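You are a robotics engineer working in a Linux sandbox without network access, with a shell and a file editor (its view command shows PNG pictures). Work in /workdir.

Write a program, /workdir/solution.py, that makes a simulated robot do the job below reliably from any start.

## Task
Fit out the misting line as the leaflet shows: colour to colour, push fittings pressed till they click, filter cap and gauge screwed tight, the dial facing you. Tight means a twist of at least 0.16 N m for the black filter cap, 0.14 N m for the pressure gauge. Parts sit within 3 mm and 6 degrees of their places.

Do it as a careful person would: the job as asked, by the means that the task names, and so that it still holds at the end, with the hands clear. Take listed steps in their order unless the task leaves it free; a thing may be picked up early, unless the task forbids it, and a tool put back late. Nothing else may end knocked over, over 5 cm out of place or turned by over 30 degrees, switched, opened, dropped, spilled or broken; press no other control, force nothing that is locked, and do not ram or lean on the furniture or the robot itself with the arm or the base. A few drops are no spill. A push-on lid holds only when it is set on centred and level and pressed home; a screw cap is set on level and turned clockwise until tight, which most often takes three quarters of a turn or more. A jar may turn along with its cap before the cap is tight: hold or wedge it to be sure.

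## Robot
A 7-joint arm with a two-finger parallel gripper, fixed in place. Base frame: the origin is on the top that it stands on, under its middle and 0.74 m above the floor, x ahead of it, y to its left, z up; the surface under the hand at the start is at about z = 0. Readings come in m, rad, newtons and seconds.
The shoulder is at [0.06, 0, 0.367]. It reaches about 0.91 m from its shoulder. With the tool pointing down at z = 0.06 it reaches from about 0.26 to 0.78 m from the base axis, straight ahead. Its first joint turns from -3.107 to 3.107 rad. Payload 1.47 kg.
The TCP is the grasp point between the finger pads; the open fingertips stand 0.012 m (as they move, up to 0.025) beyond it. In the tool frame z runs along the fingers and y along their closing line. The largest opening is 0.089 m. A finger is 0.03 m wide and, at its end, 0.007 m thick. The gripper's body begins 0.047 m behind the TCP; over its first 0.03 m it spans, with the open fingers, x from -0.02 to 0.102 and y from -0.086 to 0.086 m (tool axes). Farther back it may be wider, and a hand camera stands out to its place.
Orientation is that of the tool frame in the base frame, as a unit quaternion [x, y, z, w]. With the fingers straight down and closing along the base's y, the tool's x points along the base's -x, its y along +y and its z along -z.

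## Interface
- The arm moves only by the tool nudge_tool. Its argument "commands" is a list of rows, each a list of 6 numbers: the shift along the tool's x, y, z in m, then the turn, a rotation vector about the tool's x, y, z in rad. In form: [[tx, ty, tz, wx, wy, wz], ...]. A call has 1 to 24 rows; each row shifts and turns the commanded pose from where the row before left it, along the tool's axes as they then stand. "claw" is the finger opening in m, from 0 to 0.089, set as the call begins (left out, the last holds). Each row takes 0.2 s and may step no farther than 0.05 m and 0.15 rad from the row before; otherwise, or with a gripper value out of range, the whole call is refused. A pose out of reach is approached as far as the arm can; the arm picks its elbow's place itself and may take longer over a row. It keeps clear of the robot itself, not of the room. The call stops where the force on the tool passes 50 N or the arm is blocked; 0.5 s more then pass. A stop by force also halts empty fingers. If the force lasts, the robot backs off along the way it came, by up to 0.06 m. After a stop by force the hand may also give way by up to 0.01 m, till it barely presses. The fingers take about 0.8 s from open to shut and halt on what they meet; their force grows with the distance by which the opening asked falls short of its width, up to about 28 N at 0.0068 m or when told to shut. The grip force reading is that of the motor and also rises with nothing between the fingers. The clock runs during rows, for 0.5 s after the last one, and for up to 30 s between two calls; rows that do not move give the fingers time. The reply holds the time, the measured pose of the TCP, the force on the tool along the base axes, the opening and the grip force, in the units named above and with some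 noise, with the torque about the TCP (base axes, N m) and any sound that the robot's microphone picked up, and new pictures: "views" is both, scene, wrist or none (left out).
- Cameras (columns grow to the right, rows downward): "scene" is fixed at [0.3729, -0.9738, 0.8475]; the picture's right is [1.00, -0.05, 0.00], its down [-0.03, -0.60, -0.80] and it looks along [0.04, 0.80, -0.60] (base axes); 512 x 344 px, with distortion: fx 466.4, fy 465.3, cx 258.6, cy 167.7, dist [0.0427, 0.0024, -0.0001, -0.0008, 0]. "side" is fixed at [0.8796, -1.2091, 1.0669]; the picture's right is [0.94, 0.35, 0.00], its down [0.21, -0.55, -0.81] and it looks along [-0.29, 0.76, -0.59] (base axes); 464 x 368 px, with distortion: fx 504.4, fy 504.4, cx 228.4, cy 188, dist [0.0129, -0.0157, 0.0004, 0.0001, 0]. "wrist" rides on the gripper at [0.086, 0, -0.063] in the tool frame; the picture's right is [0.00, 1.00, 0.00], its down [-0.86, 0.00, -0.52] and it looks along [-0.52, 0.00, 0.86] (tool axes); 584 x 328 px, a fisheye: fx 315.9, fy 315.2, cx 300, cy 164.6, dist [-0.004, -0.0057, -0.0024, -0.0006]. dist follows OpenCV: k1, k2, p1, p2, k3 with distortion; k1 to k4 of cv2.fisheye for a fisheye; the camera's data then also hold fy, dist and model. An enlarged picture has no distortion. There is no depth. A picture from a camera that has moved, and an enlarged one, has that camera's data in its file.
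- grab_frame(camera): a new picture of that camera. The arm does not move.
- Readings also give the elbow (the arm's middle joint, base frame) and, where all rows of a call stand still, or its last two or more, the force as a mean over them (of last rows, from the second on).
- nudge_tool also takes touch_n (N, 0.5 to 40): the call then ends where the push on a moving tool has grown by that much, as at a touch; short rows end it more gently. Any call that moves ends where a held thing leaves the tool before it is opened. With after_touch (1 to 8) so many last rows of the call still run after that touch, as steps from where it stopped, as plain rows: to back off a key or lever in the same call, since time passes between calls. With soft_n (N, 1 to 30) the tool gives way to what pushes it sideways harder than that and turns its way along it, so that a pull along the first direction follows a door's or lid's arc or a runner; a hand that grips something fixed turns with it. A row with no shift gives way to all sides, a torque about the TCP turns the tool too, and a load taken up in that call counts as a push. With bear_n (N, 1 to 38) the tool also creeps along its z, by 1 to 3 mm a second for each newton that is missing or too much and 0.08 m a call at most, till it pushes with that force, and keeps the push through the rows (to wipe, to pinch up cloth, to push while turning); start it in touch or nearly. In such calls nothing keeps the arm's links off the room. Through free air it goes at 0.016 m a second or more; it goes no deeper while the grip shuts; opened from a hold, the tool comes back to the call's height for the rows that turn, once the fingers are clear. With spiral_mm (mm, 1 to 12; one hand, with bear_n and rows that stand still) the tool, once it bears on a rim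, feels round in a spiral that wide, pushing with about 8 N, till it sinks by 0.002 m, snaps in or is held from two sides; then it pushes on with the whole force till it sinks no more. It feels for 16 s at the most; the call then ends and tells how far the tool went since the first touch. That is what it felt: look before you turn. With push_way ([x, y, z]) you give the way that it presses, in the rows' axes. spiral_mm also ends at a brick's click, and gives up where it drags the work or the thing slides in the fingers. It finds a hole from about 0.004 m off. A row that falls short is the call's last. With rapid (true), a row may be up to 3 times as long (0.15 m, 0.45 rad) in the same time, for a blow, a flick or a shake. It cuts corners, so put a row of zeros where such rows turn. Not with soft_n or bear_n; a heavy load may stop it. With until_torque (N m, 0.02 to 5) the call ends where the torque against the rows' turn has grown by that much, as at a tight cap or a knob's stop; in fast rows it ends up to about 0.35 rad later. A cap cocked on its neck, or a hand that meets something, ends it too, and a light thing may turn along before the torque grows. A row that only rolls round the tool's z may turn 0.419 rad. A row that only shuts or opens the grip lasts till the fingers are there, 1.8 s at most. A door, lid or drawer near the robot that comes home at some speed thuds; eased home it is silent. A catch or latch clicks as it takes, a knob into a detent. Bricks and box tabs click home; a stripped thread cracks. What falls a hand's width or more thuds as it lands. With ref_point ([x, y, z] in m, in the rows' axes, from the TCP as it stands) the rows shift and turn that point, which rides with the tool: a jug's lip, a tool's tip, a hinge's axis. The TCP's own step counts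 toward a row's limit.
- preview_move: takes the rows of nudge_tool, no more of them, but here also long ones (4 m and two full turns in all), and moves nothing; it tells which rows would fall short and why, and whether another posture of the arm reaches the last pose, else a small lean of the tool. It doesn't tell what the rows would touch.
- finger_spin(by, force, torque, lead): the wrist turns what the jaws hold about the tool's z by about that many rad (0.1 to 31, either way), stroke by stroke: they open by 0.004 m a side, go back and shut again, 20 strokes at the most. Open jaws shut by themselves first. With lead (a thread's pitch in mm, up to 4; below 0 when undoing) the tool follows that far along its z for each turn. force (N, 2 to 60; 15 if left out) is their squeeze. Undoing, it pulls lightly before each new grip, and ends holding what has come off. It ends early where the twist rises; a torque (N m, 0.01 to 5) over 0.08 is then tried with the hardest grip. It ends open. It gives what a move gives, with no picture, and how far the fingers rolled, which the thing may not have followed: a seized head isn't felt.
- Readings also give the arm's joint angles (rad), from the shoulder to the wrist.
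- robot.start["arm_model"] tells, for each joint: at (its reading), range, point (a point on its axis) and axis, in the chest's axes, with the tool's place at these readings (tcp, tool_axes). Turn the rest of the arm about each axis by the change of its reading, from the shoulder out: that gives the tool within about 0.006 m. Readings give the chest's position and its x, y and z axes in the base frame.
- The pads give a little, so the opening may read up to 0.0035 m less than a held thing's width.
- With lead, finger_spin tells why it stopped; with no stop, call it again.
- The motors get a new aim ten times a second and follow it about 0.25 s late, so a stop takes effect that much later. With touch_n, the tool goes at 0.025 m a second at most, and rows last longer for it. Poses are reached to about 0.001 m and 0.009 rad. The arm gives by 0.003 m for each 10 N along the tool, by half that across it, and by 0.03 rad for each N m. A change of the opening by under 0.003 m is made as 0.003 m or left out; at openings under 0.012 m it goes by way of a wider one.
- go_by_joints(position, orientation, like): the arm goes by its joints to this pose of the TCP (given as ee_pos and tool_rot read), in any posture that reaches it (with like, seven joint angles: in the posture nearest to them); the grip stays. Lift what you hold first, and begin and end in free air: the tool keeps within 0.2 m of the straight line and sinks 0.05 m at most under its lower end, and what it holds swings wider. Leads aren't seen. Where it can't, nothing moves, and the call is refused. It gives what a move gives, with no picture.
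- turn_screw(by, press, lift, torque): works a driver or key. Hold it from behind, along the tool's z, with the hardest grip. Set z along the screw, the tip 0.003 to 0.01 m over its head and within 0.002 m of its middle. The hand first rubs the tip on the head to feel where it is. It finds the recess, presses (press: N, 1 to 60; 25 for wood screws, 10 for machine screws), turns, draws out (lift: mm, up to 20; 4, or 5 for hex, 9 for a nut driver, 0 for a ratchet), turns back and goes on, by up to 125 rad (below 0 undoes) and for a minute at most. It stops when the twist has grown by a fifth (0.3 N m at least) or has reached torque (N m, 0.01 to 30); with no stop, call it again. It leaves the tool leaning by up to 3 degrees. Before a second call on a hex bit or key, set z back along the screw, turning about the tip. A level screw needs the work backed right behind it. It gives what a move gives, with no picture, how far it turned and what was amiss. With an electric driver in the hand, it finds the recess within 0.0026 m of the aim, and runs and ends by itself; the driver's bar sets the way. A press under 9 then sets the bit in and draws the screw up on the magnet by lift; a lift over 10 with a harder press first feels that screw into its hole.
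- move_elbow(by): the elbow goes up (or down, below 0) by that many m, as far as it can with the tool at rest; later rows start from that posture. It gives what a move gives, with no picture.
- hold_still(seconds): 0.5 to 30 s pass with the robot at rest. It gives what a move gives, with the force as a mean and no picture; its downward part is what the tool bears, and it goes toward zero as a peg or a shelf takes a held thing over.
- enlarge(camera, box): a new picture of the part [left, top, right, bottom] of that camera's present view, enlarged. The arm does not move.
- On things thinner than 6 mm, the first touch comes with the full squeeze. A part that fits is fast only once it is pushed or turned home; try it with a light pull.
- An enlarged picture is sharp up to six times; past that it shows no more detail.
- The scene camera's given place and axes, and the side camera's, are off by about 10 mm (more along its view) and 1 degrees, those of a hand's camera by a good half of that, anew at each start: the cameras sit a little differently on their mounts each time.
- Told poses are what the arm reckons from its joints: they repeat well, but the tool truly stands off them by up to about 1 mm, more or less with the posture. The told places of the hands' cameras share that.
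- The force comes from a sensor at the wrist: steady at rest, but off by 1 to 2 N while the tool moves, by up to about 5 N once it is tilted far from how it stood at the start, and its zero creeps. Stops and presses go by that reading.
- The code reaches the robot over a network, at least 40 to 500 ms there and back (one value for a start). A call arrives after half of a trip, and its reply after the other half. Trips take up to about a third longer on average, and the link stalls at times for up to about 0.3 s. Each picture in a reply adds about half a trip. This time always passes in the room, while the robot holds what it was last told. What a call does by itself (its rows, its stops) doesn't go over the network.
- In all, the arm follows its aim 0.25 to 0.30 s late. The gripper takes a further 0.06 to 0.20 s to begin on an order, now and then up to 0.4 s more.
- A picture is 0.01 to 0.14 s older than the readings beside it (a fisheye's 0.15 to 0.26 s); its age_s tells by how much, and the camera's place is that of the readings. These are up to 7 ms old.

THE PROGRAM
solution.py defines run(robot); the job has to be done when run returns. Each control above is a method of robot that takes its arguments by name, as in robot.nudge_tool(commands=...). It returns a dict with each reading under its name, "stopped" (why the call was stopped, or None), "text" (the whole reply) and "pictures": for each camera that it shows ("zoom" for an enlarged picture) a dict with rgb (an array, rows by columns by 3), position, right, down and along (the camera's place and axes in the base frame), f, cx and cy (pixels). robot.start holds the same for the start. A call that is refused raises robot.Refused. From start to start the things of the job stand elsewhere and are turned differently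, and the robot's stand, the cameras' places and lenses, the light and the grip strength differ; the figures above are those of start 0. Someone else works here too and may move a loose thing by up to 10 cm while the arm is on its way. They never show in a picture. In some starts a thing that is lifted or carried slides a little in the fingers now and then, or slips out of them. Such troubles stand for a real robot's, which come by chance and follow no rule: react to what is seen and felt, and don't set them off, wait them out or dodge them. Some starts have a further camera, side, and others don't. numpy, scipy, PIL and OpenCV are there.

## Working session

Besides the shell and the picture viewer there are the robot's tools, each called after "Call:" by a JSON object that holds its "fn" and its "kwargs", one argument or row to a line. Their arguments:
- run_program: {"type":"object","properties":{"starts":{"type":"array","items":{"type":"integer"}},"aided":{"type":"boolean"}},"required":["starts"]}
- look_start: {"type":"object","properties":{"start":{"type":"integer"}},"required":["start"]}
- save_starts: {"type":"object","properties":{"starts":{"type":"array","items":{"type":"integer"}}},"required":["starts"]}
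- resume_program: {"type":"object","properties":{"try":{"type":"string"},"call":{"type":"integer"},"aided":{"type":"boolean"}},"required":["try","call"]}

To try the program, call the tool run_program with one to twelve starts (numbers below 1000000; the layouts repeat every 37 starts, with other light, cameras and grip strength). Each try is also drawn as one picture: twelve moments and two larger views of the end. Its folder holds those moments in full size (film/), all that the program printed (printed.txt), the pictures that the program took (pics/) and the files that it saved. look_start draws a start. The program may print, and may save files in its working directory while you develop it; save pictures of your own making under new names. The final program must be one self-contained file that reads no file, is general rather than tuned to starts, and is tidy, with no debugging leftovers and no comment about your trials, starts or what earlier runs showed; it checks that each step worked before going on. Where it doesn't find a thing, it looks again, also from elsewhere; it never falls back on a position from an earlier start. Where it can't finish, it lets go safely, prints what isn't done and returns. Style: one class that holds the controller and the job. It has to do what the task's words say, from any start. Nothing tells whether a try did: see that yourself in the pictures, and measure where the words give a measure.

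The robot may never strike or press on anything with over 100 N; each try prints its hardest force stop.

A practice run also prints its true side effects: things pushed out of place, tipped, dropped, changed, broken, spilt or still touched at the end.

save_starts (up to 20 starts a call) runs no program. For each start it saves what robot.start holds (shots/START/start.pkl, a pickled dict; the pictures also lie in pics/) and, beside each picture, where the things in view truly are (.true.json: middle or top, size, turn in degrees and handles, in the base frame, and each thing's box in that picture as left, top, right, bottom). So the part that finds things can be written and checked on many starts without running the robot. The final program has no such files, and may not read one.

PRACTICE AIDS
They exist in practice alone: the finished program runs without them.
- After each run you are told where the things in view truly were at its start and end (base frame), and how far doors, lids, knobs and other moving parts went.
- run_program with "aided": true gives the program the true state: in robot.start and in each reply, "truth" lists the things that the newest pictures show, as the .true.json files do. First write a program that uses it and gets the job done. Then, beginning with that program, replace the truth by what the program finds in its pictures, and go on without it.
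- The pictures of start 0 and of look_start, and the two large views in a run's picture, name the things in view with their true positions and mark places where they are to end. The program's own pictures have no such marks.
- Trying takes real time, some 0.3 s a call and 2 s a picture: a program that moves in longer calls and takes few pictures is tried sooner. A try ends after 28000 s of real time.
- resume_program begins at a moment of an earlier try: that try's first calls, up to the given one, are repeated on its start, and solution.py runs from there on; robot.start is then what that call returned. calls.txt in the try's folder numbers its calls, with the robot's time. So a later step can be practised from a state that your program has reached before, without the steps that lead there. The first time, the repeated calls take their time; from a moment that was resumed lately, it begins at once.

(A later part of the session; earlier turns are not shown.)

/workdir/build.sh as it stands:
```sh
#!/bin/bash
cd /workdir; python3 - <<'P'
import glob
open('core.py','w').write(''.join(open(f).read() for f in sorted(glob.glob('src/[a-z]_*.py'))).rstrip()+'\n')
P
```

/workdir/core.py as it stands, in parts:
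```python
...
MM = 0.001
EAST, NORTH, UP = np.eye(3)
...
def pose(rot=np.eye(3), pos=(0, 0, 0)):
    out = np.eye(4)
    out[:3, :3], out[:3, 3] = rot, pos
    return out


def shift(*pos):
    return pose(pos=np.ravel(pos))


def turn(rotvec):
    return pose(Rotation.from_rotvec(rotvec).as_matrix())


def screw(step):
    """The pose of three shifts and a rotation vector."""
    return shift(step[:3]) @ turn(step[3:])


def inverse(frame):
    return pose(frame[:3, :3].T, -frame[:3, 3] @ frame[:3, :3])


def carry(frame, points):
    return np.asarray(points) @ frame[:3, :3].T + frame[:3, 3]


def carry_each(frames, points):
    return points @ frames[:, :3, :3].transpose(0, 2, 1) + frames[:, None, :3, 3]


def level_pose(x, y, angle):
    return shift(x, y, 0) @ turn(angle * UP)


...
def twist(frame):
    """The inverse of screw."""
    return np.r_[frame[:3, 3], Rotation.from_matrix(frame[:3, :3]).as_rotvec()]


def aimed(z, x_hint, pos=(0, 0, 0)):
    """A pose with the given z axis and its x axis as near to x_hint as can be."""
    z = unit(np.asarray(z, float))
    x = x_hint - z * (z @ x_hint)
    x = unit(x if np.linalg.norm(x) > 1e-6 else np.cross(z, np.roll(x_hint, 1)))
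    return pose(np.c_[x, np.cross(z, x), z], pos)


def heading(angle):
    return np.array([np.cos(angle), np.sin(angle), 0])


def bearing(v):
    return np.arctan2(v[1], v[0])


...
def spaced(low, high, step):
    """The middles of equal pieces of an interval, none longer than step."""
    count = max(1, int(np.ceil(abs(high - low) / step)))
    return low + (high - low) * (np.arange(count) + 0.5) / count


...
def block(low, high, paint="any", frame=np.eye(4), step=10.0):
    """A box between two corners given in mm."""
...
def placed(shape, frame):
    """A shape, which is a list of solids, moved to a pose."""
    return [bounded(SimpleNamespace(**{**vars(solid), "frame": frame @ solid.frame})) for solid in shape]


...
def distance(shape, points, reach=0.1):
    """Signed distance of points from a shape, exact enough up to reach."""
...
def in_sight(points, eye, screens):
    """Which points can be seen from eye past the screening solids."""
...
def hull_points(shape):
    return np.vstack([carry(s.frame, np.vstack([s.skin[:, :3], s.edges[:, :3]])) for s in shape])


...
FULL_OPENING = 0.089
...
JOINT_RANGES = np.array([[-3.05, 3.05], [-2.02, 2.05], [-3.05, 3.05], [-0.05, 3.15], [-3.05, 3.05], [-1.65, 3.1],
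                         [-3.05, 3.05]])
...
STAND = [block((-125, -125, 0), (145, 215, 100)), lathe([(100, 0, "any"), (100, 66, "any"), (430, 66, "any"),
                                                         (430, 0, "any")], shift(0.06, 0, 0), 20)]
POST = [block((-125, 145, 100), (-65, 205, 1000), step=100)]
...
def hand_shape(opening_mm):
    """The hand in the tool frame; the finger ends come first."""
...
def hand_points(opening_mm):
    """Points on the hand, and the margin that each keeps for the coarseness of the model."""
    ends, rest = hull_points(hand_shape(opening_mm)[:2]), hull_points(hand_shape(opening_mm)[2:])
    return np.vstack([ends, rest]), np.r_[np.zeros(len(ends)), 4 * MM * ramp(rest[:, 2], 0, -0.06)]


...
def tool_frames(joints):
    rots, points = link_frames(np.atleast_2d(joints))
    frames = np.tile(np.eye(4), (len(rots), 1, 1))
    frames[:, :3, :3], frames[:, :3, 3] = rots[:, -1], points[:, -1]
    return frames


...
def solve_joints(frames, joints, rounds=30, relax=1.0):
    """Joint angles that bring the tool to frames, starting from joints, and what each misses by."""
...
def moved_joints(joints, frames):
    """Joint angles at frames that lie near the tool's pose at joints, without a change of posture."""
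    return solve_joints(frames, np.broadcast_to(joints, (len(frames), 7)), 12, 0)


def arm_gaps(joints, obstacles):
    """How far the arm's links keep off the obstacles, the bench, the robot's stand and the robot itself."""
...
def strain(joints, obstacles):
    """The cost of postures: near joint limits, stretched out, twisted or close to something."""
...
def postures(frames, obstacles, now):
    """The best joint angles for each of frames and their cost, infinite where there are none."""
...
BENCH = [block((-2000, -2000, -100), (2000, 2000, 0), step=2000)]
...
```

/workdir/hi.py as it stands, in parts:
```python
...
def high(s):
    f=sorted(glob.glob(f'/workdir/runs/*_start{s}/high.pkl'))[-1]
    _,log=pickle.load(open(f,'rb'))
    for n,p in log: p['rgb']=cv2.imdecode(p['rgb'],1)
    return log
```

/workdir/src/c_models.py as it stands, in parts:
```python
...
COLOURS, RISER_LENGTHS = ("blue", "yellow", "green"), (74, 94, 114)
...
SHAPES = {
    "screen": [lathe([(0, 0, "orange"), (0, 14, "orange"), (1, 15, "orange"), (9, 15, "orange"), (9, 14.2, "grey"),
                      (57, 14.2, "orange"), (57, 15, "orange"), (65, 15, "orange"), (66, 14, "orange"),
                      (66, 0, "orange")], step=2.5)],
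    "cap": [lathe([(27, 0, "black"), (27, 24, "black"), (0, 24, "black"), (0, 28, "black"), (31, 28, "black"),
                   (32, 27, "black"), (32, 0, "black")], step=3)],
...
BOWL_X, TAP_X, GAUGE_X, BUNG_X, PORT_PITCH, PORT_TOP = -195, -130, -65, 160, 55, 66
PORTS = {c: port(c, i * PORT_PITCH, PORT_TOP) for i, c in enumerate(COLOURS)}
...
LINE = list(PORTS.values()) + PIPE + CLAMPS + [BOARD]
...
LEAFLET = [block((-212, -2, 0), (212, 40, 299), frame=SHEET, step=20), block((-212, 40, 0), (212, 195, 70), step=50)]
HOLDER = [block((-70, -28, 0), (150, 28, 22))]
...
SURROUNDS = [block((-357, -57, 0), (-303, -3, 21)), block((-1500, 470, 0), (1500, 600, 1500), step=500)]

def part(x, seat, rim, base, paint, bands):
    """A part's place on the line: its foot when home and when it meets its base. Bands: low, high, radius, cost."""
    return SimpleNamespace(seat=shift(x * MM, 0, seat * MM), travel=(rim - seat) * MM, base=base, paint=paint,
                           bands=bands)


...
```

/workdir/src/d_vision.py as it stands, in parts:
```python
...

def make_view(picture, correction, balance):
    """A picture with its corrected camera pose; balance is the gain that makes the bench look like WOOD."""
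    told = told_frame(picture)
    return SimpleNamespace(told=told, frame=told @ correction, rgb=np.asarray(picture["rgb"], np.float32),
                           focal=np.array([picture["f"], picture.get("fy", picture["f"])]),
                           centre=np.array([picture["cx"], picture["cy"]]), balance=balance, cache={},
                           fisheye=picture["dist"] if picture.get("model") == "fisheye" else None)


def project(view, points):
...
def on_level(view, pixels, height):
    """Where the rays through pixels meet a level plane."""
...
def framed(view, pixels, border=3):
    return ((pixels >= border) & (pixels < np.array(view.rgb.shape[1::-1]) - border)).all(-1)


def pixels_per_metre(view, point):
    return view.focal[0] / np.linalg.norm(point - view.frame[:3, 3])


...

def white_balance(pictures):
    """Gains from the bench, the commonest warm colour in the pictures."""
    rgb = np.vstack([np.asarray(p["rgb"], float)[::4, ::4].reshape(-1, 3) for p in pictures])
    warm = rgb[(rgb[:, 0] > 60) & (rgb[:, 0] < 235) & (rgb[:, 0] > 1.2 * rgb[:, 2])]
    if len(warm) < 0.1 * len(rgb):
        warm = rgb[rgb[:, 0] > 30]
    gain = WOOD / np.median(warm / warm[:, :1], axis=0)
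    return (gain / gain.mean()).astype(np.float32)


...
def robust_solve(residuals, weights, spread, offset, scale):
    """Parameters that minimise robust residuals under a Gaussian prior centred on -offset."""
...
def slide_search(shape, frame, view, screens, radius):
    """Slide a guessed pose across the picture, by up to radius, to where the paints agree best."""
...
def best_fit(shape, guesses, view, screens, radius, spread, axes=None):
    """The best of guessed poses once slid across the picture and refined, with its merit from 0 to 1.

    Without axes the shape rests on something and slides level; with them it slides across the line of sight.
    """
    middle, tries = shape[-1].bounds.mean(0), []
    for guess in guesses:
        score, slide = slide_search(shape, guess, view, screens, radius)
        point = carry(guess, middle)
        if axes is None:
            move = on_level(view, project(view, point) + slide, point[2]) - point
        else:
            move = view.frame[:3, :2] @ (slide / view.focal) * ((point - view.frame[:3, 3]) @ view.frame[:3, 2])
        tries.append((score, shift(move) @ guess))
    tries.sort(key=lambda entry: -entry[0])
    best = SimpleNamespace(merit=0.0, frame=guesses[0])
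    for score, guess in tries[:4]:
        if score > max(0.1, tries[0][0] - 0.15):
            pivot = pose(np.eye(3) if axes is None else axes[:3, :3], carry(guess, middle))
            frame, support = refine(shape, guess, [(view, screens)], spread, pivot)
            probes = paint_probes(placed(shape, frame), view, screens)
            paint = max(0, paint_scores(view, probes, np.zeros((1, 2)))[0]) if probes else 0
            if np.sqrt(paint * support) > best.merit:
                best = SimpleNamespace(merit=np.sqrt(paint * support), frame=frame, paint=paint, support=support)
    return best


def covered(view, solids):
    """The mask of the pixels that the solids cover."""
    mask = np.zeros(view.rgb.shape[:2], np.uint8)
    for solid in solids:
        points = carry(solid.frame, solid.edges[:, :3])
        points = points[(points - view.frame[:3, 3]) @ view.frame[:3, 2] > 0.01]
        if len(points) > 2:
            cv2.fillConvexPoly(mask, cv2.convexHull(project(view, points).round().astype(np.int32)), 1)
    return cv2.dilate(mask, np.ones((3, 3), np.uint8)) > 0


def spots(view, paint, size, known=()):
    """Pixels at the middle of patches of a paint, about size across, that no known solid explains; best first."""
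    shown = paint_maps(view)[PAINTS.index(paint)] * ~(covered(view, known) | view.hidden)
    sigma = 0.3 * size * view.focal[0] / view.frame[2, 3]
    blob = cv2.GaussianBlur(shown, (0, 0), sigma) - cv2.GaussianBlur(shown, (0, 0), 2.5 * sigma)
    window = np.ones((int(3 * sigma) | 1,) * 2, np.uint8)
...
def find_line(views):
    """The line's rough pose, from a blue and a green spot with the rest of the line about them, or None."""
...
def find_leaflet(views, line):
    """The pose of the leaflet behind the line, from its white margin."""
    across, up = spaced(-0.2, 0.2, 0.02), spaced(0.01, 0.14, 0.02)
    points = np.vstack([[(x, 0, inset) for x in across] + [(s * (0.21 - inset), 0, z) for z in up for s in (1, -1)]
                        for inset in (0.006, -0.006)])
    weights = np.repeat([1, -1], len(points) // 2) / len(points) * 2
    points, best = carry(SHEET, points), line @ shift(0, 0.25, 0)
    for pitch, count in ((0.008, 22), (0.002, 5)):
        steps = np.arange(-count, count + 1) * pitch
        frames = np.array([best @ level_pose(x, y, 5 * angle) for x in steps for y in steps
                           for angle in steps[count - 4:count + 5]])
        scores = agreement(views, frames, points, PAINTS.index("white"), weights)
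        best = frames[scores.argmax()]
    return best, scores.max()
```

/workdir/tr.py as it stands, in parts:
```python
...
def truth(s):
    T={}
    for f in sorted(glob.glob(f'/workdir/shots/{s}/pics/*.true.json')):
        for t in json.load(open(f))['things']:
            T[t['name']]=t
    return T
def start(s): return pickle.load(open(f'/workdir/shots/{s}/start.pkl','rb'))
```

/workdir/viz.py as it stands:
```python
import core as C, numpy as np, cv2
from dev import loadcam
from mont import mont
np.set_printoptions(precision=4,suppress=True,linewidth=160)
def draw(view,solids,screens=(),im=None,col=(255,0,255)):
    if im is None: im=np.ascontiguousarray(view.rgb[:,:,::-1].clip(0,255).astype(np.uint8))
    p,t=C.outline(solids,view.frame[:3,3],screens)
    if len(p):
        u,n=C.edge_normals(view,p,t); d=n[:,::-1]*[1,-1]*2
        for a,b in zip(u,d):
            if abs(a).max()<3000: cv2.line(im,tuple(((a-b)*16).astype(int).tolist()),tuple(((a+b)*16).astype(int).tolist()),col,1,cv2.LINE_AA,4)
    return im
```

View /workdir/v/a.png

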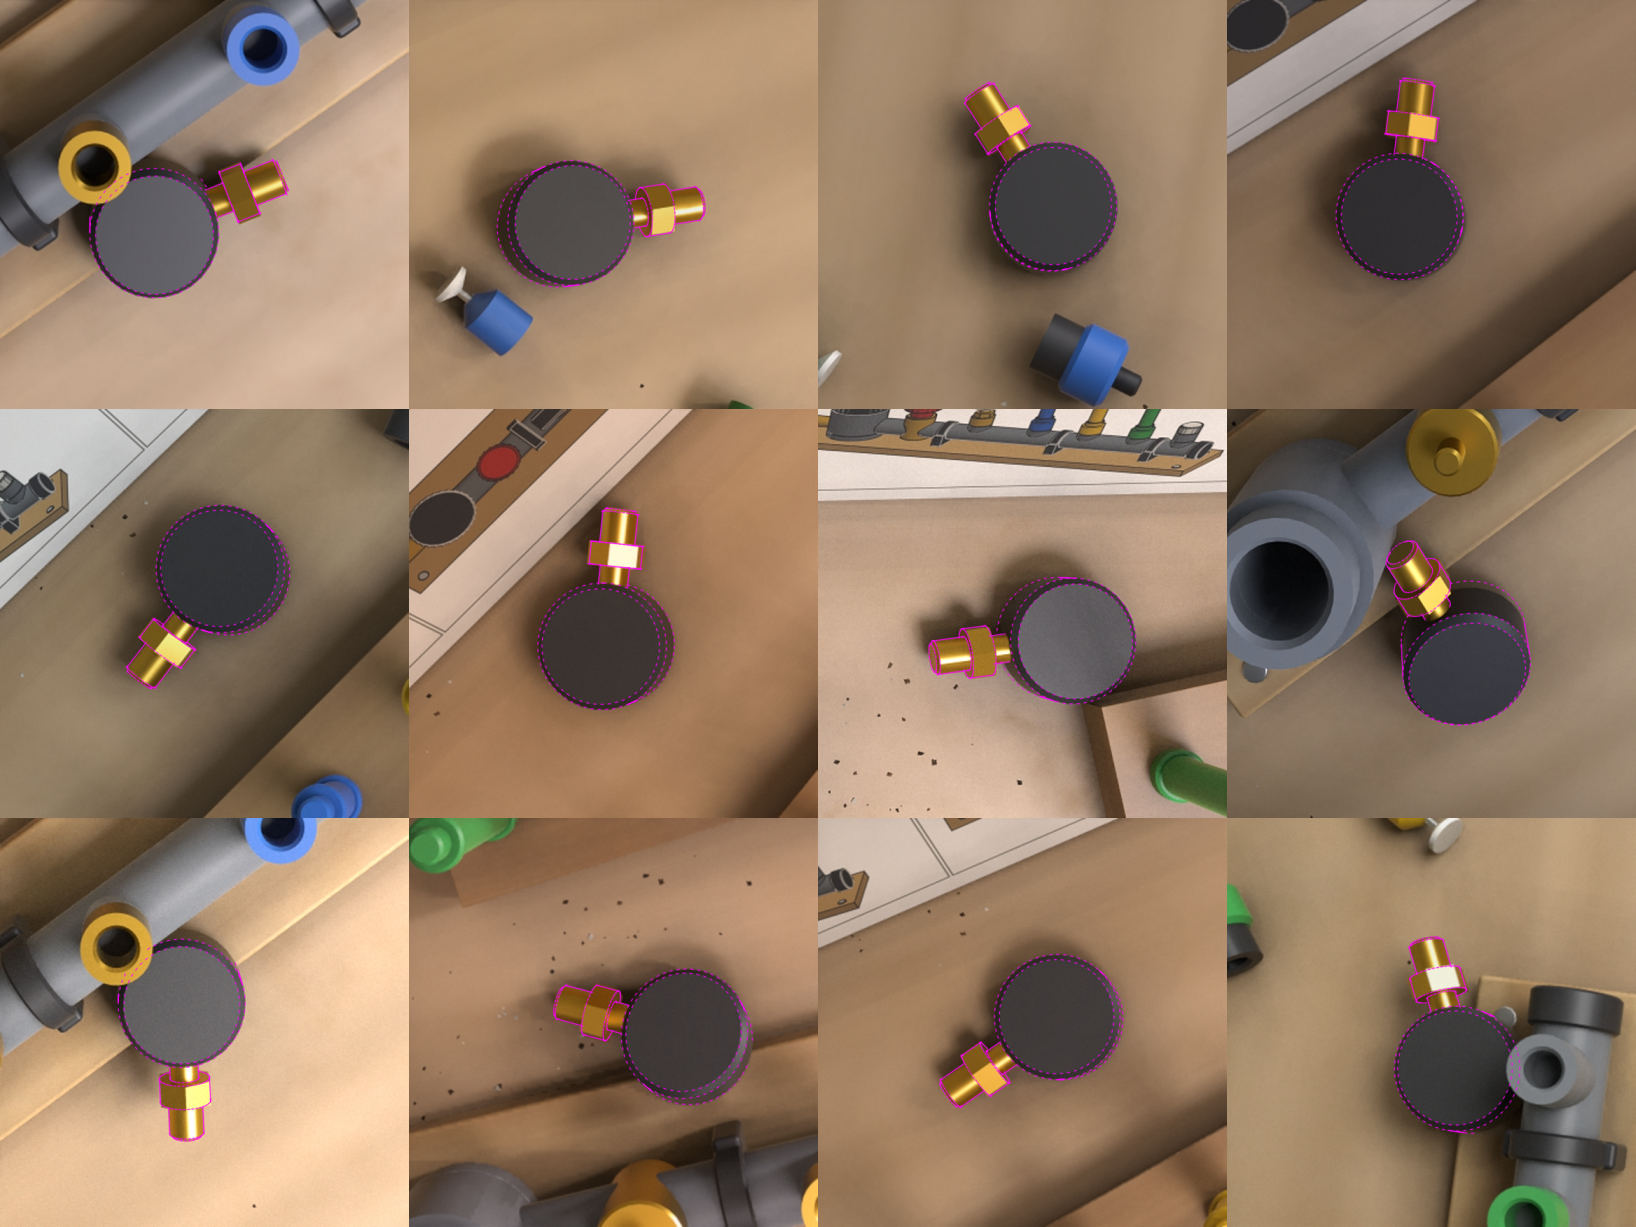

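```bash
cd /workdir && python3 - <<'P'
import re
s=open('src/c_models.py').read()
a=s.index('def part(x, seat'); 
s=s[:a]+'''def part(x, seat, rim, base, paint, bands, short=0):
    """A part's place on the line, in mm: its foot when home and when it meets its base.

    bands are where it is pinched (low, high, radius, cost); the fingers may let go of it short of home.
    """
    return SimpleNamespace(seat=shift(x * MM, 0, seat * MM), travel=(rim - seat) * MM, base=base, paint=paint,
                           bands=bands, short=short * MM)


PARTS = {
    "screen": part(BOWL_X, 22, 75, "bowl", "orange", [(57, 65, 15, 0)]),
    "cap": part(BOWL_X, 63, 88, "bowl", "black", [(8, 31, 28.5, 0)]),
    "gauge": part(GAUGE_X, 54, PORT_TOP, "gauge", "black", [(48, 48, 22, 0), (12, 20, 8.8, 1)]),
    "knob": part(TAP_X, 58, 69, "tap", "red", [(13.5, 23, 18.5, 0)]),
    "bung": part(BUNG_X, 54, PORT_TOP, "bung", "white", [(13, 25, 11.3, 0)]),
}
LINES = [(c, i * PORT_PITCH, n, PORT_TOP - 13 + n) for i, (c, n) in enumerate(zip(COLOURS, RISER_LENGTHS))]
PARTS.update({c + " riser": part(x, PORT_TOP - 13, PORT_TOP, c, c, [(n - 11, n - 1, 5, 0), (n - 40, n - 17, 7, 0)])
              for c, x, n, top in LINES})
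PARTS.update({c + " valve": part(x, top - 11, top, c + " riser", c, [(13.5, 26, 13, 0)], 3) for c, x, n, top in LINES})
PARTS.update({c + " nozzle": part(x, top + 17, top + 26, c + " valve", c, [(0, 16, 9, 0)], 4) for c, x, n, top in LINES})


def middle_of(name):
    return SHAPES[name][-1].bounds.mean(0)


def length_of(name):
    return SHAPES[name][-1].bounds[1, 2]


def lowest(name, frame):
    return carry(frame, hull_points(SHAPES[name]))[:, 2].min()


@lru_cache(None)
def rest_poses(name):
    """The ways in which a part can rest on the bench, the board or the holder, with its middle over the origin."""
    lying = [aimed(heading(angle), UP) for angle in spaced(0, 2 * np.pi, 0.35)]
    if name == "gauge":
        ways = [(rot @ turn(roll * UP), floor) for rot in lying for roll, floor in ((0, 0), (0, 12), (np.pi, 0))]
    else:
        upright = [np.eye(4)] + ([] if name == "screen" else [turn(np.pi * EAST)])
        ways = [(np.eye(4), 9 if "riser" in name else 12)] + [(rot, 0) for rot in upright + lying]
    frames = [(rot @ shift(-middle_of(name)), floor * MM) for rot, floor in ways]
    return [shift(0, 0, floor - lowest(name, frame)) @ frame for frame, floor in frames]


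'''
open('src/c_models.py','w').write(s)
s=open('src/d_vision.py').read()
s=s.replace('''def make_view(picture, correction, balance):''','''def make_view(picture, correction=np.eye(4), balance=1):''')
s=s.replace('''    return best, scores.max()
''','''    return best


def camera_correction(sightings, line):
    """The camera's true pose in its told frame, and the line's pose, from pixels of known points of the line."""
    def residuals(x):
        errors = []
        for view, point, pixel in sightings:
            view.frame, point = view.told @ screw(x[:6]), carry(line @ screw(x[6:]), point)
            errors.append((project(view, point) - pixel) / pixels_per_metre(view, point))
        return np.concatenate(errors)

    x, spread = np.zeros(12), np.array([6 * MM] * 3 + [0.02] * 3 + [0.02, 0.02, MM, 0, 0, 0.1])
    for scale in (8 * MM, 2 * MM, 0.6 * MM):
        x = x + robust_solve(lambda step: residuals(x + step), np.ones(2 * len(sightings)), spread, x, scale)
    return screw(x[:6]), line @ screw(x[6:]), np.median(abs(residuals(x)))


''')
open('src/d_vision.py','w').write(s)
P
cat > src/g_fitter.py <<'P'
# ---------------------------------------------------------------- the job

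HOVER = 0.05
STILL = [0.0] * 6
SURVEY = [0.06 * EAST + 0.42 * heading(angle) for angle in (0.7, 0, -0.7)]
# Where the camera looks for loose parts, in the line's frame, and from how high.
LOOKOUTS = [(x, y, height) for height in (0.5, 0.35) for y in (0.05, -0.17) for x in (-0.25, 0.25, 0)]


def slab(height):
    return [block((-2000, -2000, 0), (2000, 2000, height / MM), step=2000)]


def floats(values):
    return [float(value) for value in values]


class Fitter:
    """Drives the robot, keeps what is known of the bench and fits the parts. Mishaps are RuntimeErrors."""

    def __init__(self, robot):
        self.robot = robot
        self.heard = []
        self.read(robot.start)
        self.lens = make_view(robot.start["pictures"]["wrist"])
        self.mount = inverse(self.tool) @ self.lens.told
        self.correction, self.balance = np.eye(4), 1
        self.line = None
        self.fixed = slab(0.28)
        self.holder = []
        self.places = {}
        self.fitted = []
        self.held = None
        self.chance = np.random.default_rng(0)

    def things(self, *without):
        """The solids of all that is known to stand on the bench, but for the named parts."""
        return self.fixed + self.holder + [solid for name, frame in self.places.items() if name not in without
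                                           for solid in placed(SHAPES[name], frame)]

    # ------------------------------------------------------------ moving

    def read(self, reply):
        self.tool = pose(Rotation.from_quat(reply["tool_rot"]).as_matrix(), reply["ee_pos"])
        self.joints, self.opening = np.array(reply["joint angles"]), reply["opening"]
        self.wrench = np.r_[reply.get("mean force", reply["wrist_force"]), reply["ft_torque"]]
        self.heard.append(str(reply.get("heard", "")))
        return reply["stopped"]

    def nudge(self, rows, **options):
        return self.read(self.robot.nudge_tool(commands=[floats(row) for row in rows], **options))

    def claw(self, opening):
        for _ in range(3):
            if not self.nudge([STILL], claw=float(opening)) and self.opening > opening - 3.5 * MM:
                return

    def glide(self, target, **options):
        """Move in a straight line; returns why the move was stopped, if it was."""
        step = twist(inverse(self.tool) @ target)
        count = int(max(np.linalg.norm(step[:3]) / 0.03, np.linalg.norm(step[3:]) / 0.12)) + 1
        rows = [np.r_[step[:3] @ turn(step[3:] * k / count)[:3, :3], step[3:]] / count for k in range(count)] + [STILL]
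        for first in range(0, len(rows), 24):
            stopped = self.nudge(rows[first:first + 24], **options)
            if stopped:
                return stopped

    def settle(self, target, within=0.4 * MM, point=np.zeros(3), **options):
        """Move through free air until a point of the tool is where target puts it."""
        for _ in range(4):
            if self.glide(target, **options):
                raise RuntimeError("the hand met something")
            if np.linalg.norm(carry(self.tool, point) - carry(target, point)) < within:
                return
        if np.linalg.norm(self.tool[:3, 3] - target[:3, 3]) > within + 2 * MM:
            raise RuntimeError("a pose is out of reach")

    def gaps(self, joints, obstacles):
        """How far the arm, the hand and its load keep off things in each of these postures."""
        points = hand_points(round(min(self.opening, FULL_OPENING) / MM))[0][::3]
        if self.held:
            points = np.vstack([points, carry(self.held.frame, hull_points(SHAPES[self.held.name])[::9])])
        hand = distance(obstacles + STAND + POST + BENCH, carry_each(tool_frames(joints), points), 0.03)
        return np.minimum(hand.min(1), arm_gaps(joints, obstacles) + 0.01)

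    def overhead(self, frame, joints):
        """The lowest pose straight above frame from which the arm can swing clear of loose things, and its joints."""
        frames = np.array([shift(0, 0, height) @ frame for height in np.arange(0, 0.27, 0.02)])
        angles, miss = moved_joints(joints, frames)
        things = self.things()
        reached = np.logical_and.accumulate(np.r_[True, ((miss < 1e-3) & np.isfinite(strain(angles, things)))[1:]])
        clear = self.gaps(angles[reached], things + slab(0.125)) > 0.022
        index = clear.argmax() if clear.any() else reached.sum() - 1
        return frames[index], angles[index]

    def route(self, first, last):
        """Postures between which the joints can run evenly with nothing in the way."""
        for height in (0.125, 0.07, 0.0):
            things = self.things() + slab(height)
            need = min(0.02, self.gaps(np.array([first, last]), things).min() - 0.003)
            for attempt in range(150 if need > 0.008 or not height else 0):
                vias = first + np.linspace(0, 1, 2 + min(attempt, 1 + attempt % 2))[1:-1, None] * (last - first)
                if attempt:
                    vias += self.chance.normal(0, min(attempt / 100, 0.7), vias.shape)
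                    raised = shift(0, 0, self.chance.uniform(0, 0.25)) @ tool_frames(vias)
                    vias = np.clip(solve_joints(raised, vias, 4, 0)[0], *(JOINT_RANGES.T + [[0.15], [-0.15]]))
                path = np.vstack([first, vias, last])
                if all(self.gaps(np.vstack([np.linspace(a, b, 2 + int(abs(b - a).max() / pitch))
                                            for a, b in zip(path, path[1:])]), things).min() > need
                       for pitch in (0.4, 0.05)):
                    return path
        raise RuntimeError("no free way for the arm")

    def travel(self, frame, joints):
        """Rise, swing over to above frame and come down to it."""
        above, _ = self.overhead(self.tool, self.joints)
        if above[2, 3] > self.tool[2, 3] + MM:
            self.glide(above)
        last = self.overhead(frame, joints)[1]
        for _ in range(4):
            path = self.route(self.joints, last)
            try:
                for a, b in zip(path, path[1:]):
                    for angles in np.linspace(a, b, 2 + int(abs(b - a).max() / 0.8))[1:]:
                        self.swing(angles)
            except self.robot.Refused:
                continue
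            return self.settle(frame, 2 * MM)
        raise RuntimeError("the arm refuses the way")

    def swing(self, joints):
        frame = tool_frames(joints)[0]
        quaternion = Rotation.from_matrix(frame[:3, :3]).as_quat()
        if self.read(self.robot.go_by_joints(position=floats(frame[:3, 3]), orientation=floats(quaternion),
                                             like=floats(joints))):
            raise RuntimeError("the arm was stopped on its way")

    # ------------------------------------------------------------ looking

    def view_of(self, picture):
        view = make_view(picture, self.correction, self.balance)
        view.tool = view.told @ inverse(self.mount)
        view.hand = placed(hand_shape(round(min(self.opening, FULL_OPENING) / MM))[:-2], view.tool)
        return view

    def wide(self):
        view = self.view_of(self.robot.grab_frame(camera="wrist")["pictures"]["wrist"])
        load = placed(SHAPES[self.held.name], view.tool @ self.held.frame) if self.held else []
        view.hidden = covered(view, view.hand + load)
        return view

    def lens_at(self, tool):
        return SimpleNamespace(**{**vars(self.lens), "frame": tool @ self.mount @ self.correction})

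    def zoom(self, point, half):
        """An enlarged view of what lies within half of a point, or None if the camera doesn't see the point."""
        lens = self.lens_at(self.tool)
        pixel, size = project(lens, point), np.array(lens.rgb.shape[1::-1])
        if not framed(lens, pixel):
            return None
        side = int(np.clip(2 * half * pixels_per_metre(lens, point), 80, size[1]))
        corner = np.clip(pixel - side / 2, 0, size - side).astype(int)
        box = [int(edge) for edge in (*corner, *(corner + side))]
        return self.view_of(self.robot.enlarge(camera="wrist", box=box)["pictures"]["zoom"])

    def look_at(self, point, reach, lean=0.0, sides=None, without=()):
        """Bring the camera to reach from a point, leaning from the vertical towards the best of sides."""
        sides = spaced(0, 2 * np.pi, 0.4) if sides is None else sides
        cameras = [aimed(-np.cos(lean) * UP - np.sin(lean) * heading(side), heading(side - np.pi / 2), point)
                   for side in sides]
        frames = np.array([camera @ shift(0, 0, -reach) @ inverse(self.mount) for camera in cameras])
        things = self.things()
        joints, cost = postures(frames, things, self.joints)
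        cost += 0.1 * abs(joints - self.joints).sum(1)
        cost += [2 * ~in_sight(point[None] + 0.01 * UP, (frame @ self.mount)[:3, 3], self.things(*without))[0]
                 for frame in frames]
        cost[self.gaps(joints, things) < 0.025] = np.inf
        if np.isinf(cost.min()):
            return False
        self.travel(frames[cost.argmin()], joints[cost.argmin()])
        return True

    def survey(self):
        """Find the line and the leaflet from high up."""
        views = []
        for point in sorted(SURVEY, key=lambda p: p[1] * -np.sign(self.tool[1, 3])) + [
                0.06 * EAST + r * heading(angle) for r in (0.5, 0.3) for angle in (-1.1, -0.35, 0.35, 1.1)]:
            if self.look_at(point, 0.55, sides=[bearing(point - 0.06 * EAST)]):
                views.append(self.wide())
            if len(views) >= len(SURVEY):
                self.balance = white_balance([view.rgb for view in views])
                for view in views:
                    view.balance, view.cache = self.balance, {}
                self.line = find_line(views)
                if self.line is not None:
                    self.leaflet = find_leaflet(views, self.line)
                    self.fixed = placed(LINE + SURROUNDS, self.line) + placed(LEAFLET, self.leaflet) + slab(0.125)
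                    return views
        raise RuntimeError("the line is not to be seen")

    def calibrate(self, views):
        """Find how the camera truly sits on the hand, and the line's exact pose, by sighting the ports all round."""
        sightings, away = [], bearing(self.line[:3, 1])
        for names, reach, lean, side in (
                (("blue", "yellow", "green"), 0.3, 0.0, 0), (("bowl", "tap", "gauge"), 0.26, 0.0, np.pi),
                (("gauge", "blue", "yellow"), 0.3, 0.6, np.pi), (("yellow", "green", "bung"), 0.3, 0.6, -np.pi / 2),
                (("bowl", "tap", "gauge"), 0.3, 0.6, np.pi / 2), (("gauge", "blue", "yellow"), 0.3, 0.5, 0),
                (("blue", "yellow", "green"), 0.5, 0.0, np.pi / 2)):
            tops = np.array([carry(PORTS[name].frame, PORTS[name].section[:, 0].max() * UP) for name in names])
            middle = carry(self.line, tops.mean(0))
            if not self.look_at(middle, reach, lean, away + side + np.linspace(-0.6, 0.6, 5)):
                continue
            view = self.zoom(middle, 0.095)
            for name, top in zip(names, tops):
                screens = placed([solid for solid in LINE if solid is not PORTS[name]], self.line) + view.hand
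                fit = best_fit([PORTS[name]], [self.line], view, screens, 0.015, [3 * MM, 3 * MM, 0, 0, 0, 0])
                if fit.merit > 0.5:
                    sightings.append((view, top, project(view, carry(fit.frame, top))))
        if len(sightings) < 9:
            raise RuntimeError("the ports are not to be made out")
        self.correction, self.line, self.miss = camera_correction(sightings, self.line)
        self.fixed = placed(LINE + SURROUNDS, self.line) + placed(LEAFLET, self.leaflet)

    def scan(self):
        """From where the camera is, forget loose parts that are gone and pick out those that are missing."""
        view, loose = self.wide(), [name for name in PARTS if name not in self.fitted]
        eye = view.frame[:3, 3]
        for name in [name for name in loose if name in self.places]:
            solids = placed(SHAPES[name], self.places[name])
            pixel = project(view, carry(self.places[name], middle_of(name)))
            if framed(view, pixel, 15) and in_sight(carry(self.places[name], middle_of(name))[None], eye, self.things(name) + view.hand + STAND)[0]:
                score = slide_search(SHAPES[name], self.places[name], view, self.things(name) + view.hand, 4 * MM)[0]
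                if -1 < score < 0.25:
                    del self.places[name]
        for paint in dict.fromkeys(PARTS[name].paint for name in loose if name not in self.places):
            names = [name for name in loose if PARTS[name].paint == paint and not (self.held and self.held.name == name)]
            pixels = spots(view, paint, 0.045 if paint == "black" else 0.022, self.things() + STAND)
            local = carry(inverse(self.line), on_level(view, pixels, 0.02))
            for pixel in pixels[(abs(local[:, 0]) < 0.6) & (abs(local[:, 1]) < 0.42)][:len(names) + 2]:
                if any(name not in self.places for name in names):
                    self.identify(names, view, pixel)

    def identify(self, names, wide, pixel):
        """See which of the named parts shows at a pixel of a wide view, and note its pose."""
        view, fits = self.zoom(on_level(wide, pixel, 0.03), 0.065), {}
        for name in names if view else ():
            guesses = [shift(on_level(wide, pixel, middle[2]) - middle) @ frame
                       for frame in rest_poses(name) for middle in [carry(frame, middle_of(name))]]
            fits[name] = best_fit(SHAPES[name], guesses, view, self.fixed + view.hand, 0.025, slack_of(name))
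        name = max(fits, key=lambda name: fits[name].merit, default=None)
        if name and fits[name].merit > 0.55 and (name not in self.places or fits[name].merit > 0.7):
            self.places[name] = fits[name].frame
            self.note_holder()

    def note_holder(self):
        """The holder lies under the risers for as long as two of them stand in it."""
        standing = [(50 * MM * offset, self.places[name][:3, 3]) for offset, name in
                    ((-1, "green riser"), (0, "blue riser"), (1, "yellow riser"))
                    if name in self.places and name not in self.fitted and self.places[name][2, 2] > 0.9]
        if len(standing) > 1:
            (near, first), (far, last) = standing[0], standing[-1]
            if abs(np.linalg.norm(last - first) - (far - near)) < 6 * MM:
                self.holder = placed(HOLDER, level_pose(*first[:2], bearing(last - first)) @ shift(-near, 0, 0))

    def search(self, names, near=None):
        """Look from one place after another until the named parts are found."""
        points = [(carry(self.line, [x, y, 0]), height) for x, y, height in LOOKOUTS]
        for point, height in ([] if near is None else [(near * [1, 1, 0], 0.35)]) + points:
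            if all(name in self.places for name in names):
                return
            if self.look_at(point, height):
                self.scan()


def slack_of(name):
    return [3 * MM, 3 * MM, 3 * MM, 0.1, 0.1, 0.2] if name == "gauge" else [3 * MM, 3 * MM, 0.5 * MM, 0.01, 0.01, 0.2]
P
python3 - <<'P'
s=open('/workdir/src/d_vision.py').read()
s=s.replace('''def white_balance(pictures):''','''def white_balance(images):''').replace('''np.asarray(p["rgb"], float)[::4, ::4].reshape(-1, 3) for p in pictures''','''image[::4, ::4].reshape(-1, 3) for image in images''')
open('/workdir/src/d_vision.py','w').write(s)
P
cat > devrun.py <<'P'
"""dev wrapper: logging, checkpoints"""
import sys,time,pickle,os,traceback,glob,json
sys.path.insert(0,'/workdir')
import core as C, numpy as np, cv2
from viz import draw
np.set_printoptions(precision=4,suppress=True,linewidth=200)
NAMES={'filter screen':'screen','black filter cap':'cap','pressure gauge':'gauge','red tap knob':'knob','white bung':'bung'}
for c in C.COLOURS: NAMES.update({c+' riser':c+' riser',c+' check valve':c+' valve',c+' mist nozzle':c+' nozzle'})
LOG=open('log.txt','w',buffering=1)
T0=time.time()
def log(*a): print(*a,file=LOG)
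SKIP=('stopped','text','clock','ee_pos','tool_rot','wrist_force','ft_torque','opening','gripper_force','joint angles','elbow',"joints allow a turn about the tool's z of",'chest position','chest axes','truth','pictures','arm_model','mean force')
class Proxy:
    def __init__(s,robot,n=0): s.r=robot; s.start=robot.start; s.Refused=robot.Refused; s.n=n; s.truth={}; s.real=0; s.last=robot.start
    def __getattr__(s,k):
        f=getattr(s.r,k)
        def call(**a):
            t=time.time()
            try: r=f(**a)
            except s.Refused as e: log('   REFUSED',k,e); raise
            s.real+=time.time()-t; s.n+=1
            for x in r.get('truth',[]) or []: s.truth[NAMES.get(x['name'],x['name'])]=x
            if k in('enlarge','grab_frame'): log('  #%d %s %s'%(s.n,k,a.get('box','')))
            else:
                s.last=r
                o={q:v for q,v in a.items() if q not in('commands','position','orientation','like')}
                if 'commands' in a: o['sum']=(np.sum(a['commands'],0)*1000).round(1).tolist()
                log('  #%d t%.0f %s'%(s.n,r['clock'],k[:5]),o,(np.array(r['ee_pos'])*1000).round(1),'F',r.get('mean force',r['wrist_force']),r['ft_torque'],'op',r['opening'],r['stopped'] or '',{q:v for q,v in r.items() if q not in SKIP and not q.startswith('stop')} or '')
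            return r
        return call
_best=C.best_fit
CUR=[None]; COUNT=[0]
def best_fit(shape,guesses,view,screens,*a,**k):
    f=_best(shape,guesses,view,screens,*a,**k); me=CUR[0]
    name=next((n for n,s in C.SHAPES.items() if s is shape),None) or next((n+' port' for n,s in C.PORTS.items() if s is shape[0]),'?')
    log('    fit',name,'m%.2f p%.2f s%.2f'%(f.merit,getattr(f,'paint',0),getattr(f,'support',0)),(f.frame[:3,3]*1000).round(1),f.frame[:3,2].round(3))
    if f.merit>0.4 or len(guesses)<15:
        COUNT[0]+=1
        cv2.imwrite('fit_%04d_%03d_%s.jpg'%(me.robot.n,COUNT[0],name.replace(' ','_')),draw(view,C.placed(shape,f.frame),screens))
    return f
C.best_fit=best_fit
def traced(cls,names):
    for n in names:
        if not hasattr(cls,n): continue
        def mk(n,f):
            def g(s,*a,**k):
                t=time.time(); r0=s.robot.real
                log('>',n,*[x for x in a if isinstance(x,(str,float,int))])
                try: return f(s,*a,**k)
                except RuntimeError as e: log('!',n,e); raise
                finally:
                    d=time.time()-t
                    if d>3: log('<',n,'%.1fs (robot %.1fs)'%(d,s.robot.real-r0))
            return g
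        setattr(cls,n,mk(n,getattr(cls,n)))
def save(f,tag):
    d={k:v for k,v in vars(f).items() if k not in('robot',)}
    pickle.dump((f.robot.n,d),open('ck_%s.pkl'%tag.replace(' ','_'),'wb')); log('CHECKPOINT',tag,f.robot.n)
def make(robot,ck=None):
    if ck is None: f=C.Fitter(Proxy(robot))
    else:
        n,d=pickle.load(open(ck,'rb')); f=C.Fitter.__new__(C.Fitter); vars(f).update(d); f.robot=Proxy(robot,n)
        if 'ee_pos' in robot.start: f.read(robot.start)
    CUR[0]=f; return f
def errors(f):
    out=[]
    for n,fr in f.places.items():
        if n in f.robot.truth:
            c=C.carry(fr,[0,0,C.length_of(n)/2]); out.append('%s %s'%(n,((c-f.robot.truth[n]['centre'])*1000).round(0).astype(int)))
    return '; '.join(out)
P
cat > solution.py <<'P'
import sys; sys.path.insert(0,'/workdir')
from devrun import *
traced(C.Fitter,'survey calibrate search scan identify look_at travel route'.split())
def run(robot):
    f=make(robot)
    try:
        v=f.survey(); f.calibrate(v)
        print('cor',C.twist(f.correction)*1000,'miss',f.miss*1000,'line',f.line[:3,3],np.degrees(C.bearing(f.line[:3,0])))
        f.search(list(C.PARTS))
        print('missing',[n for n in C.PARTS if n not in f.places]); print(errors(f)); save(f,'found')
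    except Exception: print(traceback.format_exc()[-900:])
    print('real %.0f robot %.0f calls %d'%(time.time()-T0,f.robot.real,f.robot.n))
P
./build.sh && python3 -c "import core"
```

```text
(no output)
```

Call:
{"fn": "run_program", "kwargs": {
  "starts": [0],
  "aided": true
}}

```text
start 0: the program ran to its end; ended at 19 s after 19 calls; force stops 0; side effects: none; picture: runs/014_start0/film.png
truly, at the start (base frame, m): filter screen middle [0.322, 0.163, 0.033], turned -127.0 degrees; black filter cap middle [0.311, 0.347, 0.016], turned 86.0 degrees; pressure gauge middle [0.331, 0.011, 0.021], turned -148.0 degrees; red tap knob middle [0.452, 0.231, 0.013], turned -164.0 degrees; white bung middle [0.333, 0.232, 0.013], turned 130.0 degrees; blue riser middle [0.443, 0.13, 0.046], turned -43.0 degrees; yellow riser middle [0.48, 0.096, 0.056], turned -43.0 degrees; green riser middle [0.407, 0.164, 0.066], turned -43.0 degrees; blue check valve middle [0.429, -0.239, 0.013], turned 124.0 degrees; yellow check valve middle [0.625, -0.143, 0.013], turned -10.0 degrees; green check valve middle [0.545, -0.236, 0.013], turned -113.0 degrees; blue mist nozzle middle [0.591, -0.06, 0.009], turned -174.0 degrees; yellow mist nozzle middle [0.71, 0.003, 0.009], turned 9.0 degrees; green mist nozzle middle [0.661, -0.053, 0.009], turned 119.0 degrees; riser holder middle [0.473, 0.103, 0.011], turned -43.0 degrees; misting leaflet middle [0.612, 0.272, 0.133], turned -45.0 degrees
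truly, at the end (base frame, m): filter screen middle [0.322, 0.163, 0.033], turned -127.0 degrees; black filter cap middle [0.311, 0.347, 0.016], turned 86.0 degrees; pressure gauge middle [0.331, 0.011, 0.021], turned -148.0 degrees; red tap knob middle [0.452, 0.231, 0.013], turned -164.0 degrees; white bung middle [0.333, 0.232, 0.013], turned 130.0 degrees; blue riser middle [0.443, 0.13, 0.046], turned -43.0 degrees; yellow riser middle [0.48, 0.096, 0.056], turned -43.0 degrees; green riser middle [0.407, 0.164, 0.066], turned -43.0 degrees; blue check valve middle [0.429, -0.239, 0.013], turned 124.0 degrees; yellow check valve middle [0.625, -0.143, 0.013], turned -10.0 degrees; green check valve middle [0.545, -0.236, 0.013], turned -113.0 degrees; blue mist nozzle middle [0.591, -0.06, 0.009], turned -174.0 degrees; yellow mist nozzle middle [0.71, 0.003, 0.009], turned 9.0 degrees; green mist nozzle middle [0.661, -0.053, 0.009], turned 119.0 degrees
aceback (most recent call last):
  File "solution.py", line 7, in run
    v=f.survey(); f.calibrate(v)
  File "/workdir/devrun.py", line 49, in g
    try: return f(s,*a,**k)
                ~^^^^^^^^^^
  File "/workdir/core.py", line 1159, in survey
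    if self.look_at(point, 0.55, sides=[bearing(point - 0.06 * EAST)]):
       ~~~~~~~~~~~~^^^^^^^^^^^^^^^^^^^^^^^^^^^^^^^^^^^^^^^^^^^^^^^^^^^
  File "/workdir/devrun.py", line 49, in g
    try: return f(s,*a,**k)
                ~^^^^^^^^^^
  File "/workdir/core.py", line 1151, in look_at
    self.travel(frames[cost.argmin()], joints[cost.argmin()])
    ~~~~~~~~~~~^^^^^^^^^^^^^^^^^^^^^^^^^^^^^^^^^^^^^^^^^^^^^^
  File "/workdir/devrun.py", line 49, in g
    try: return f(s,*a,**k)
                ~^^^^^^^^^^
  File "/workdir/core.py", line 1100, in travel
    raise RuntimeError("the arm refuses the way")
RuntimeError: the arm refuses the way

real 13 robot 12 calls 15
```

```bash
cd /workdir && cat runs/014_start0/log.txt | cut -c1-330; cat runs/014_start0/calls.txt
```

```text
> survey
> look_at 0.55
> travel
> route
  #1 t2 go_by {} [374.1 167.7 399. ] F [0.1, -0.1, 0.0] [0.02, 0.01, -0.01] op 0.0889  
  #2 t3 go_by {} [364.9 197.6 420.2] F [-0.1, -0.3, 0.2] [0.05, 0.0, -0.01] op 0.0889  
  #3 t5 go_by {} [356.8 223.4 438.6] F [0.1, -0.4, 0.3] [0.04, 0.03, 0.01] op 0.0889  
  #4 t6 go_by {} [350.2 244.6 451.8] F [0.1, -0.3, 0.4] [0.02, 0.03, 0.03] op 0.0889  
  #5 t7 nudge {'sum': [0.3, 0.3, -0.1, -1.1, -1.7, -2.0]} [350.3 244.6 452. ] F [0.1, -0.3, 0.3] [0.03, 0.03, 0.02] op 0.0889  
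< travel 3.8s (robot 3.8s)
< look_at 3.9s (robot 3.8s)
  #6 grab_frame 
> look_at 0.55
> travel
> route
  #7 t9 go_by {} [439.7  -0.6 451.8] F [0.0, 0.1, 0.3] [0.0, 0.05, 0.0] op 0.0889  
  #8 t10 nudge {'sum': [0.1, -0.4, -0.2, -8.3, 1.3, -1.3]} [440.    0.3 452. ] F [0.4, -0.2, 0.2] [0.03, 0.08, 0.01] op 0.0889  
  #9 grab_frame 
> look_at 0.55
> travel
> route
  #10 t12 go_by {} [467.6 -72.  536.4] F [0.1, -0.4, -0.3] [0.05, 0.01, 0.02] op 0.0889  
  #11 t13 go_by {} [ 505.  -120.6  624.7] F [0.2, -0.4, 0.5] [0.03, 0.07, 0.03] op 0.0889  
  #12 t15 go_by {} [ 536.5 -181.   721.5] F [0.1, -0.3, 0.7] [-0.01, 0.09, 0.03] op 0.0889  
  #13 t16 go_by {} [ 460.6 -196.5  620.9] F [0.2, -0.6, 0.7] [0.07, 0.11, 0.06] op 0.0889  
   REFUSED go_by_joints it found no way there; nothing moved
> route
  #14 t18 go_by {} [ 418.6 -212.3  741.1] F [0.3, -0.3, 0.2] [0.05, 0.06, 0.01] op 0.0889  
  #15 t19 go_by {} [ 417.6 -217.7  610.5] F [0.4, -0.5, 0.1] [0.07, 0.08, 0.04] op 0.0889  
   REFUSED go_by_joints it found no way there; nothing moved
> route
   REFUSED go_by_joints it found no way there; nothing moved
> route
   REFUSED go_by_joints it found no way there; nothing moved
! travel the arm refuses the way
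< travel 5.9s (robot 5.5s)
! look_at the arm refuses the way
< look_at 5.9s (robot 5.5s)
! survey the arm refuses the way
< survey 12.6s (robot 12.0s)
1 1.5 s go_by_joints
2 3.0 s go_by_joints
3 4.6 s go_by_joints
4 6.1 s go_by_joints
5 7.1 s nudge_tool
6 7.2 s grab_frame
7 8.7 s go_by_joints
8 9.7 s nudge_tool
9 9.8 s grab_frame
10 11.5 s go_by_joints
11 13.1 s go_by_joints
12 14.6 s go_by_joints
13 16.0 s go_by_joints
14 17.6 s go_by_joints
15 19.0 s go_by_joints
```

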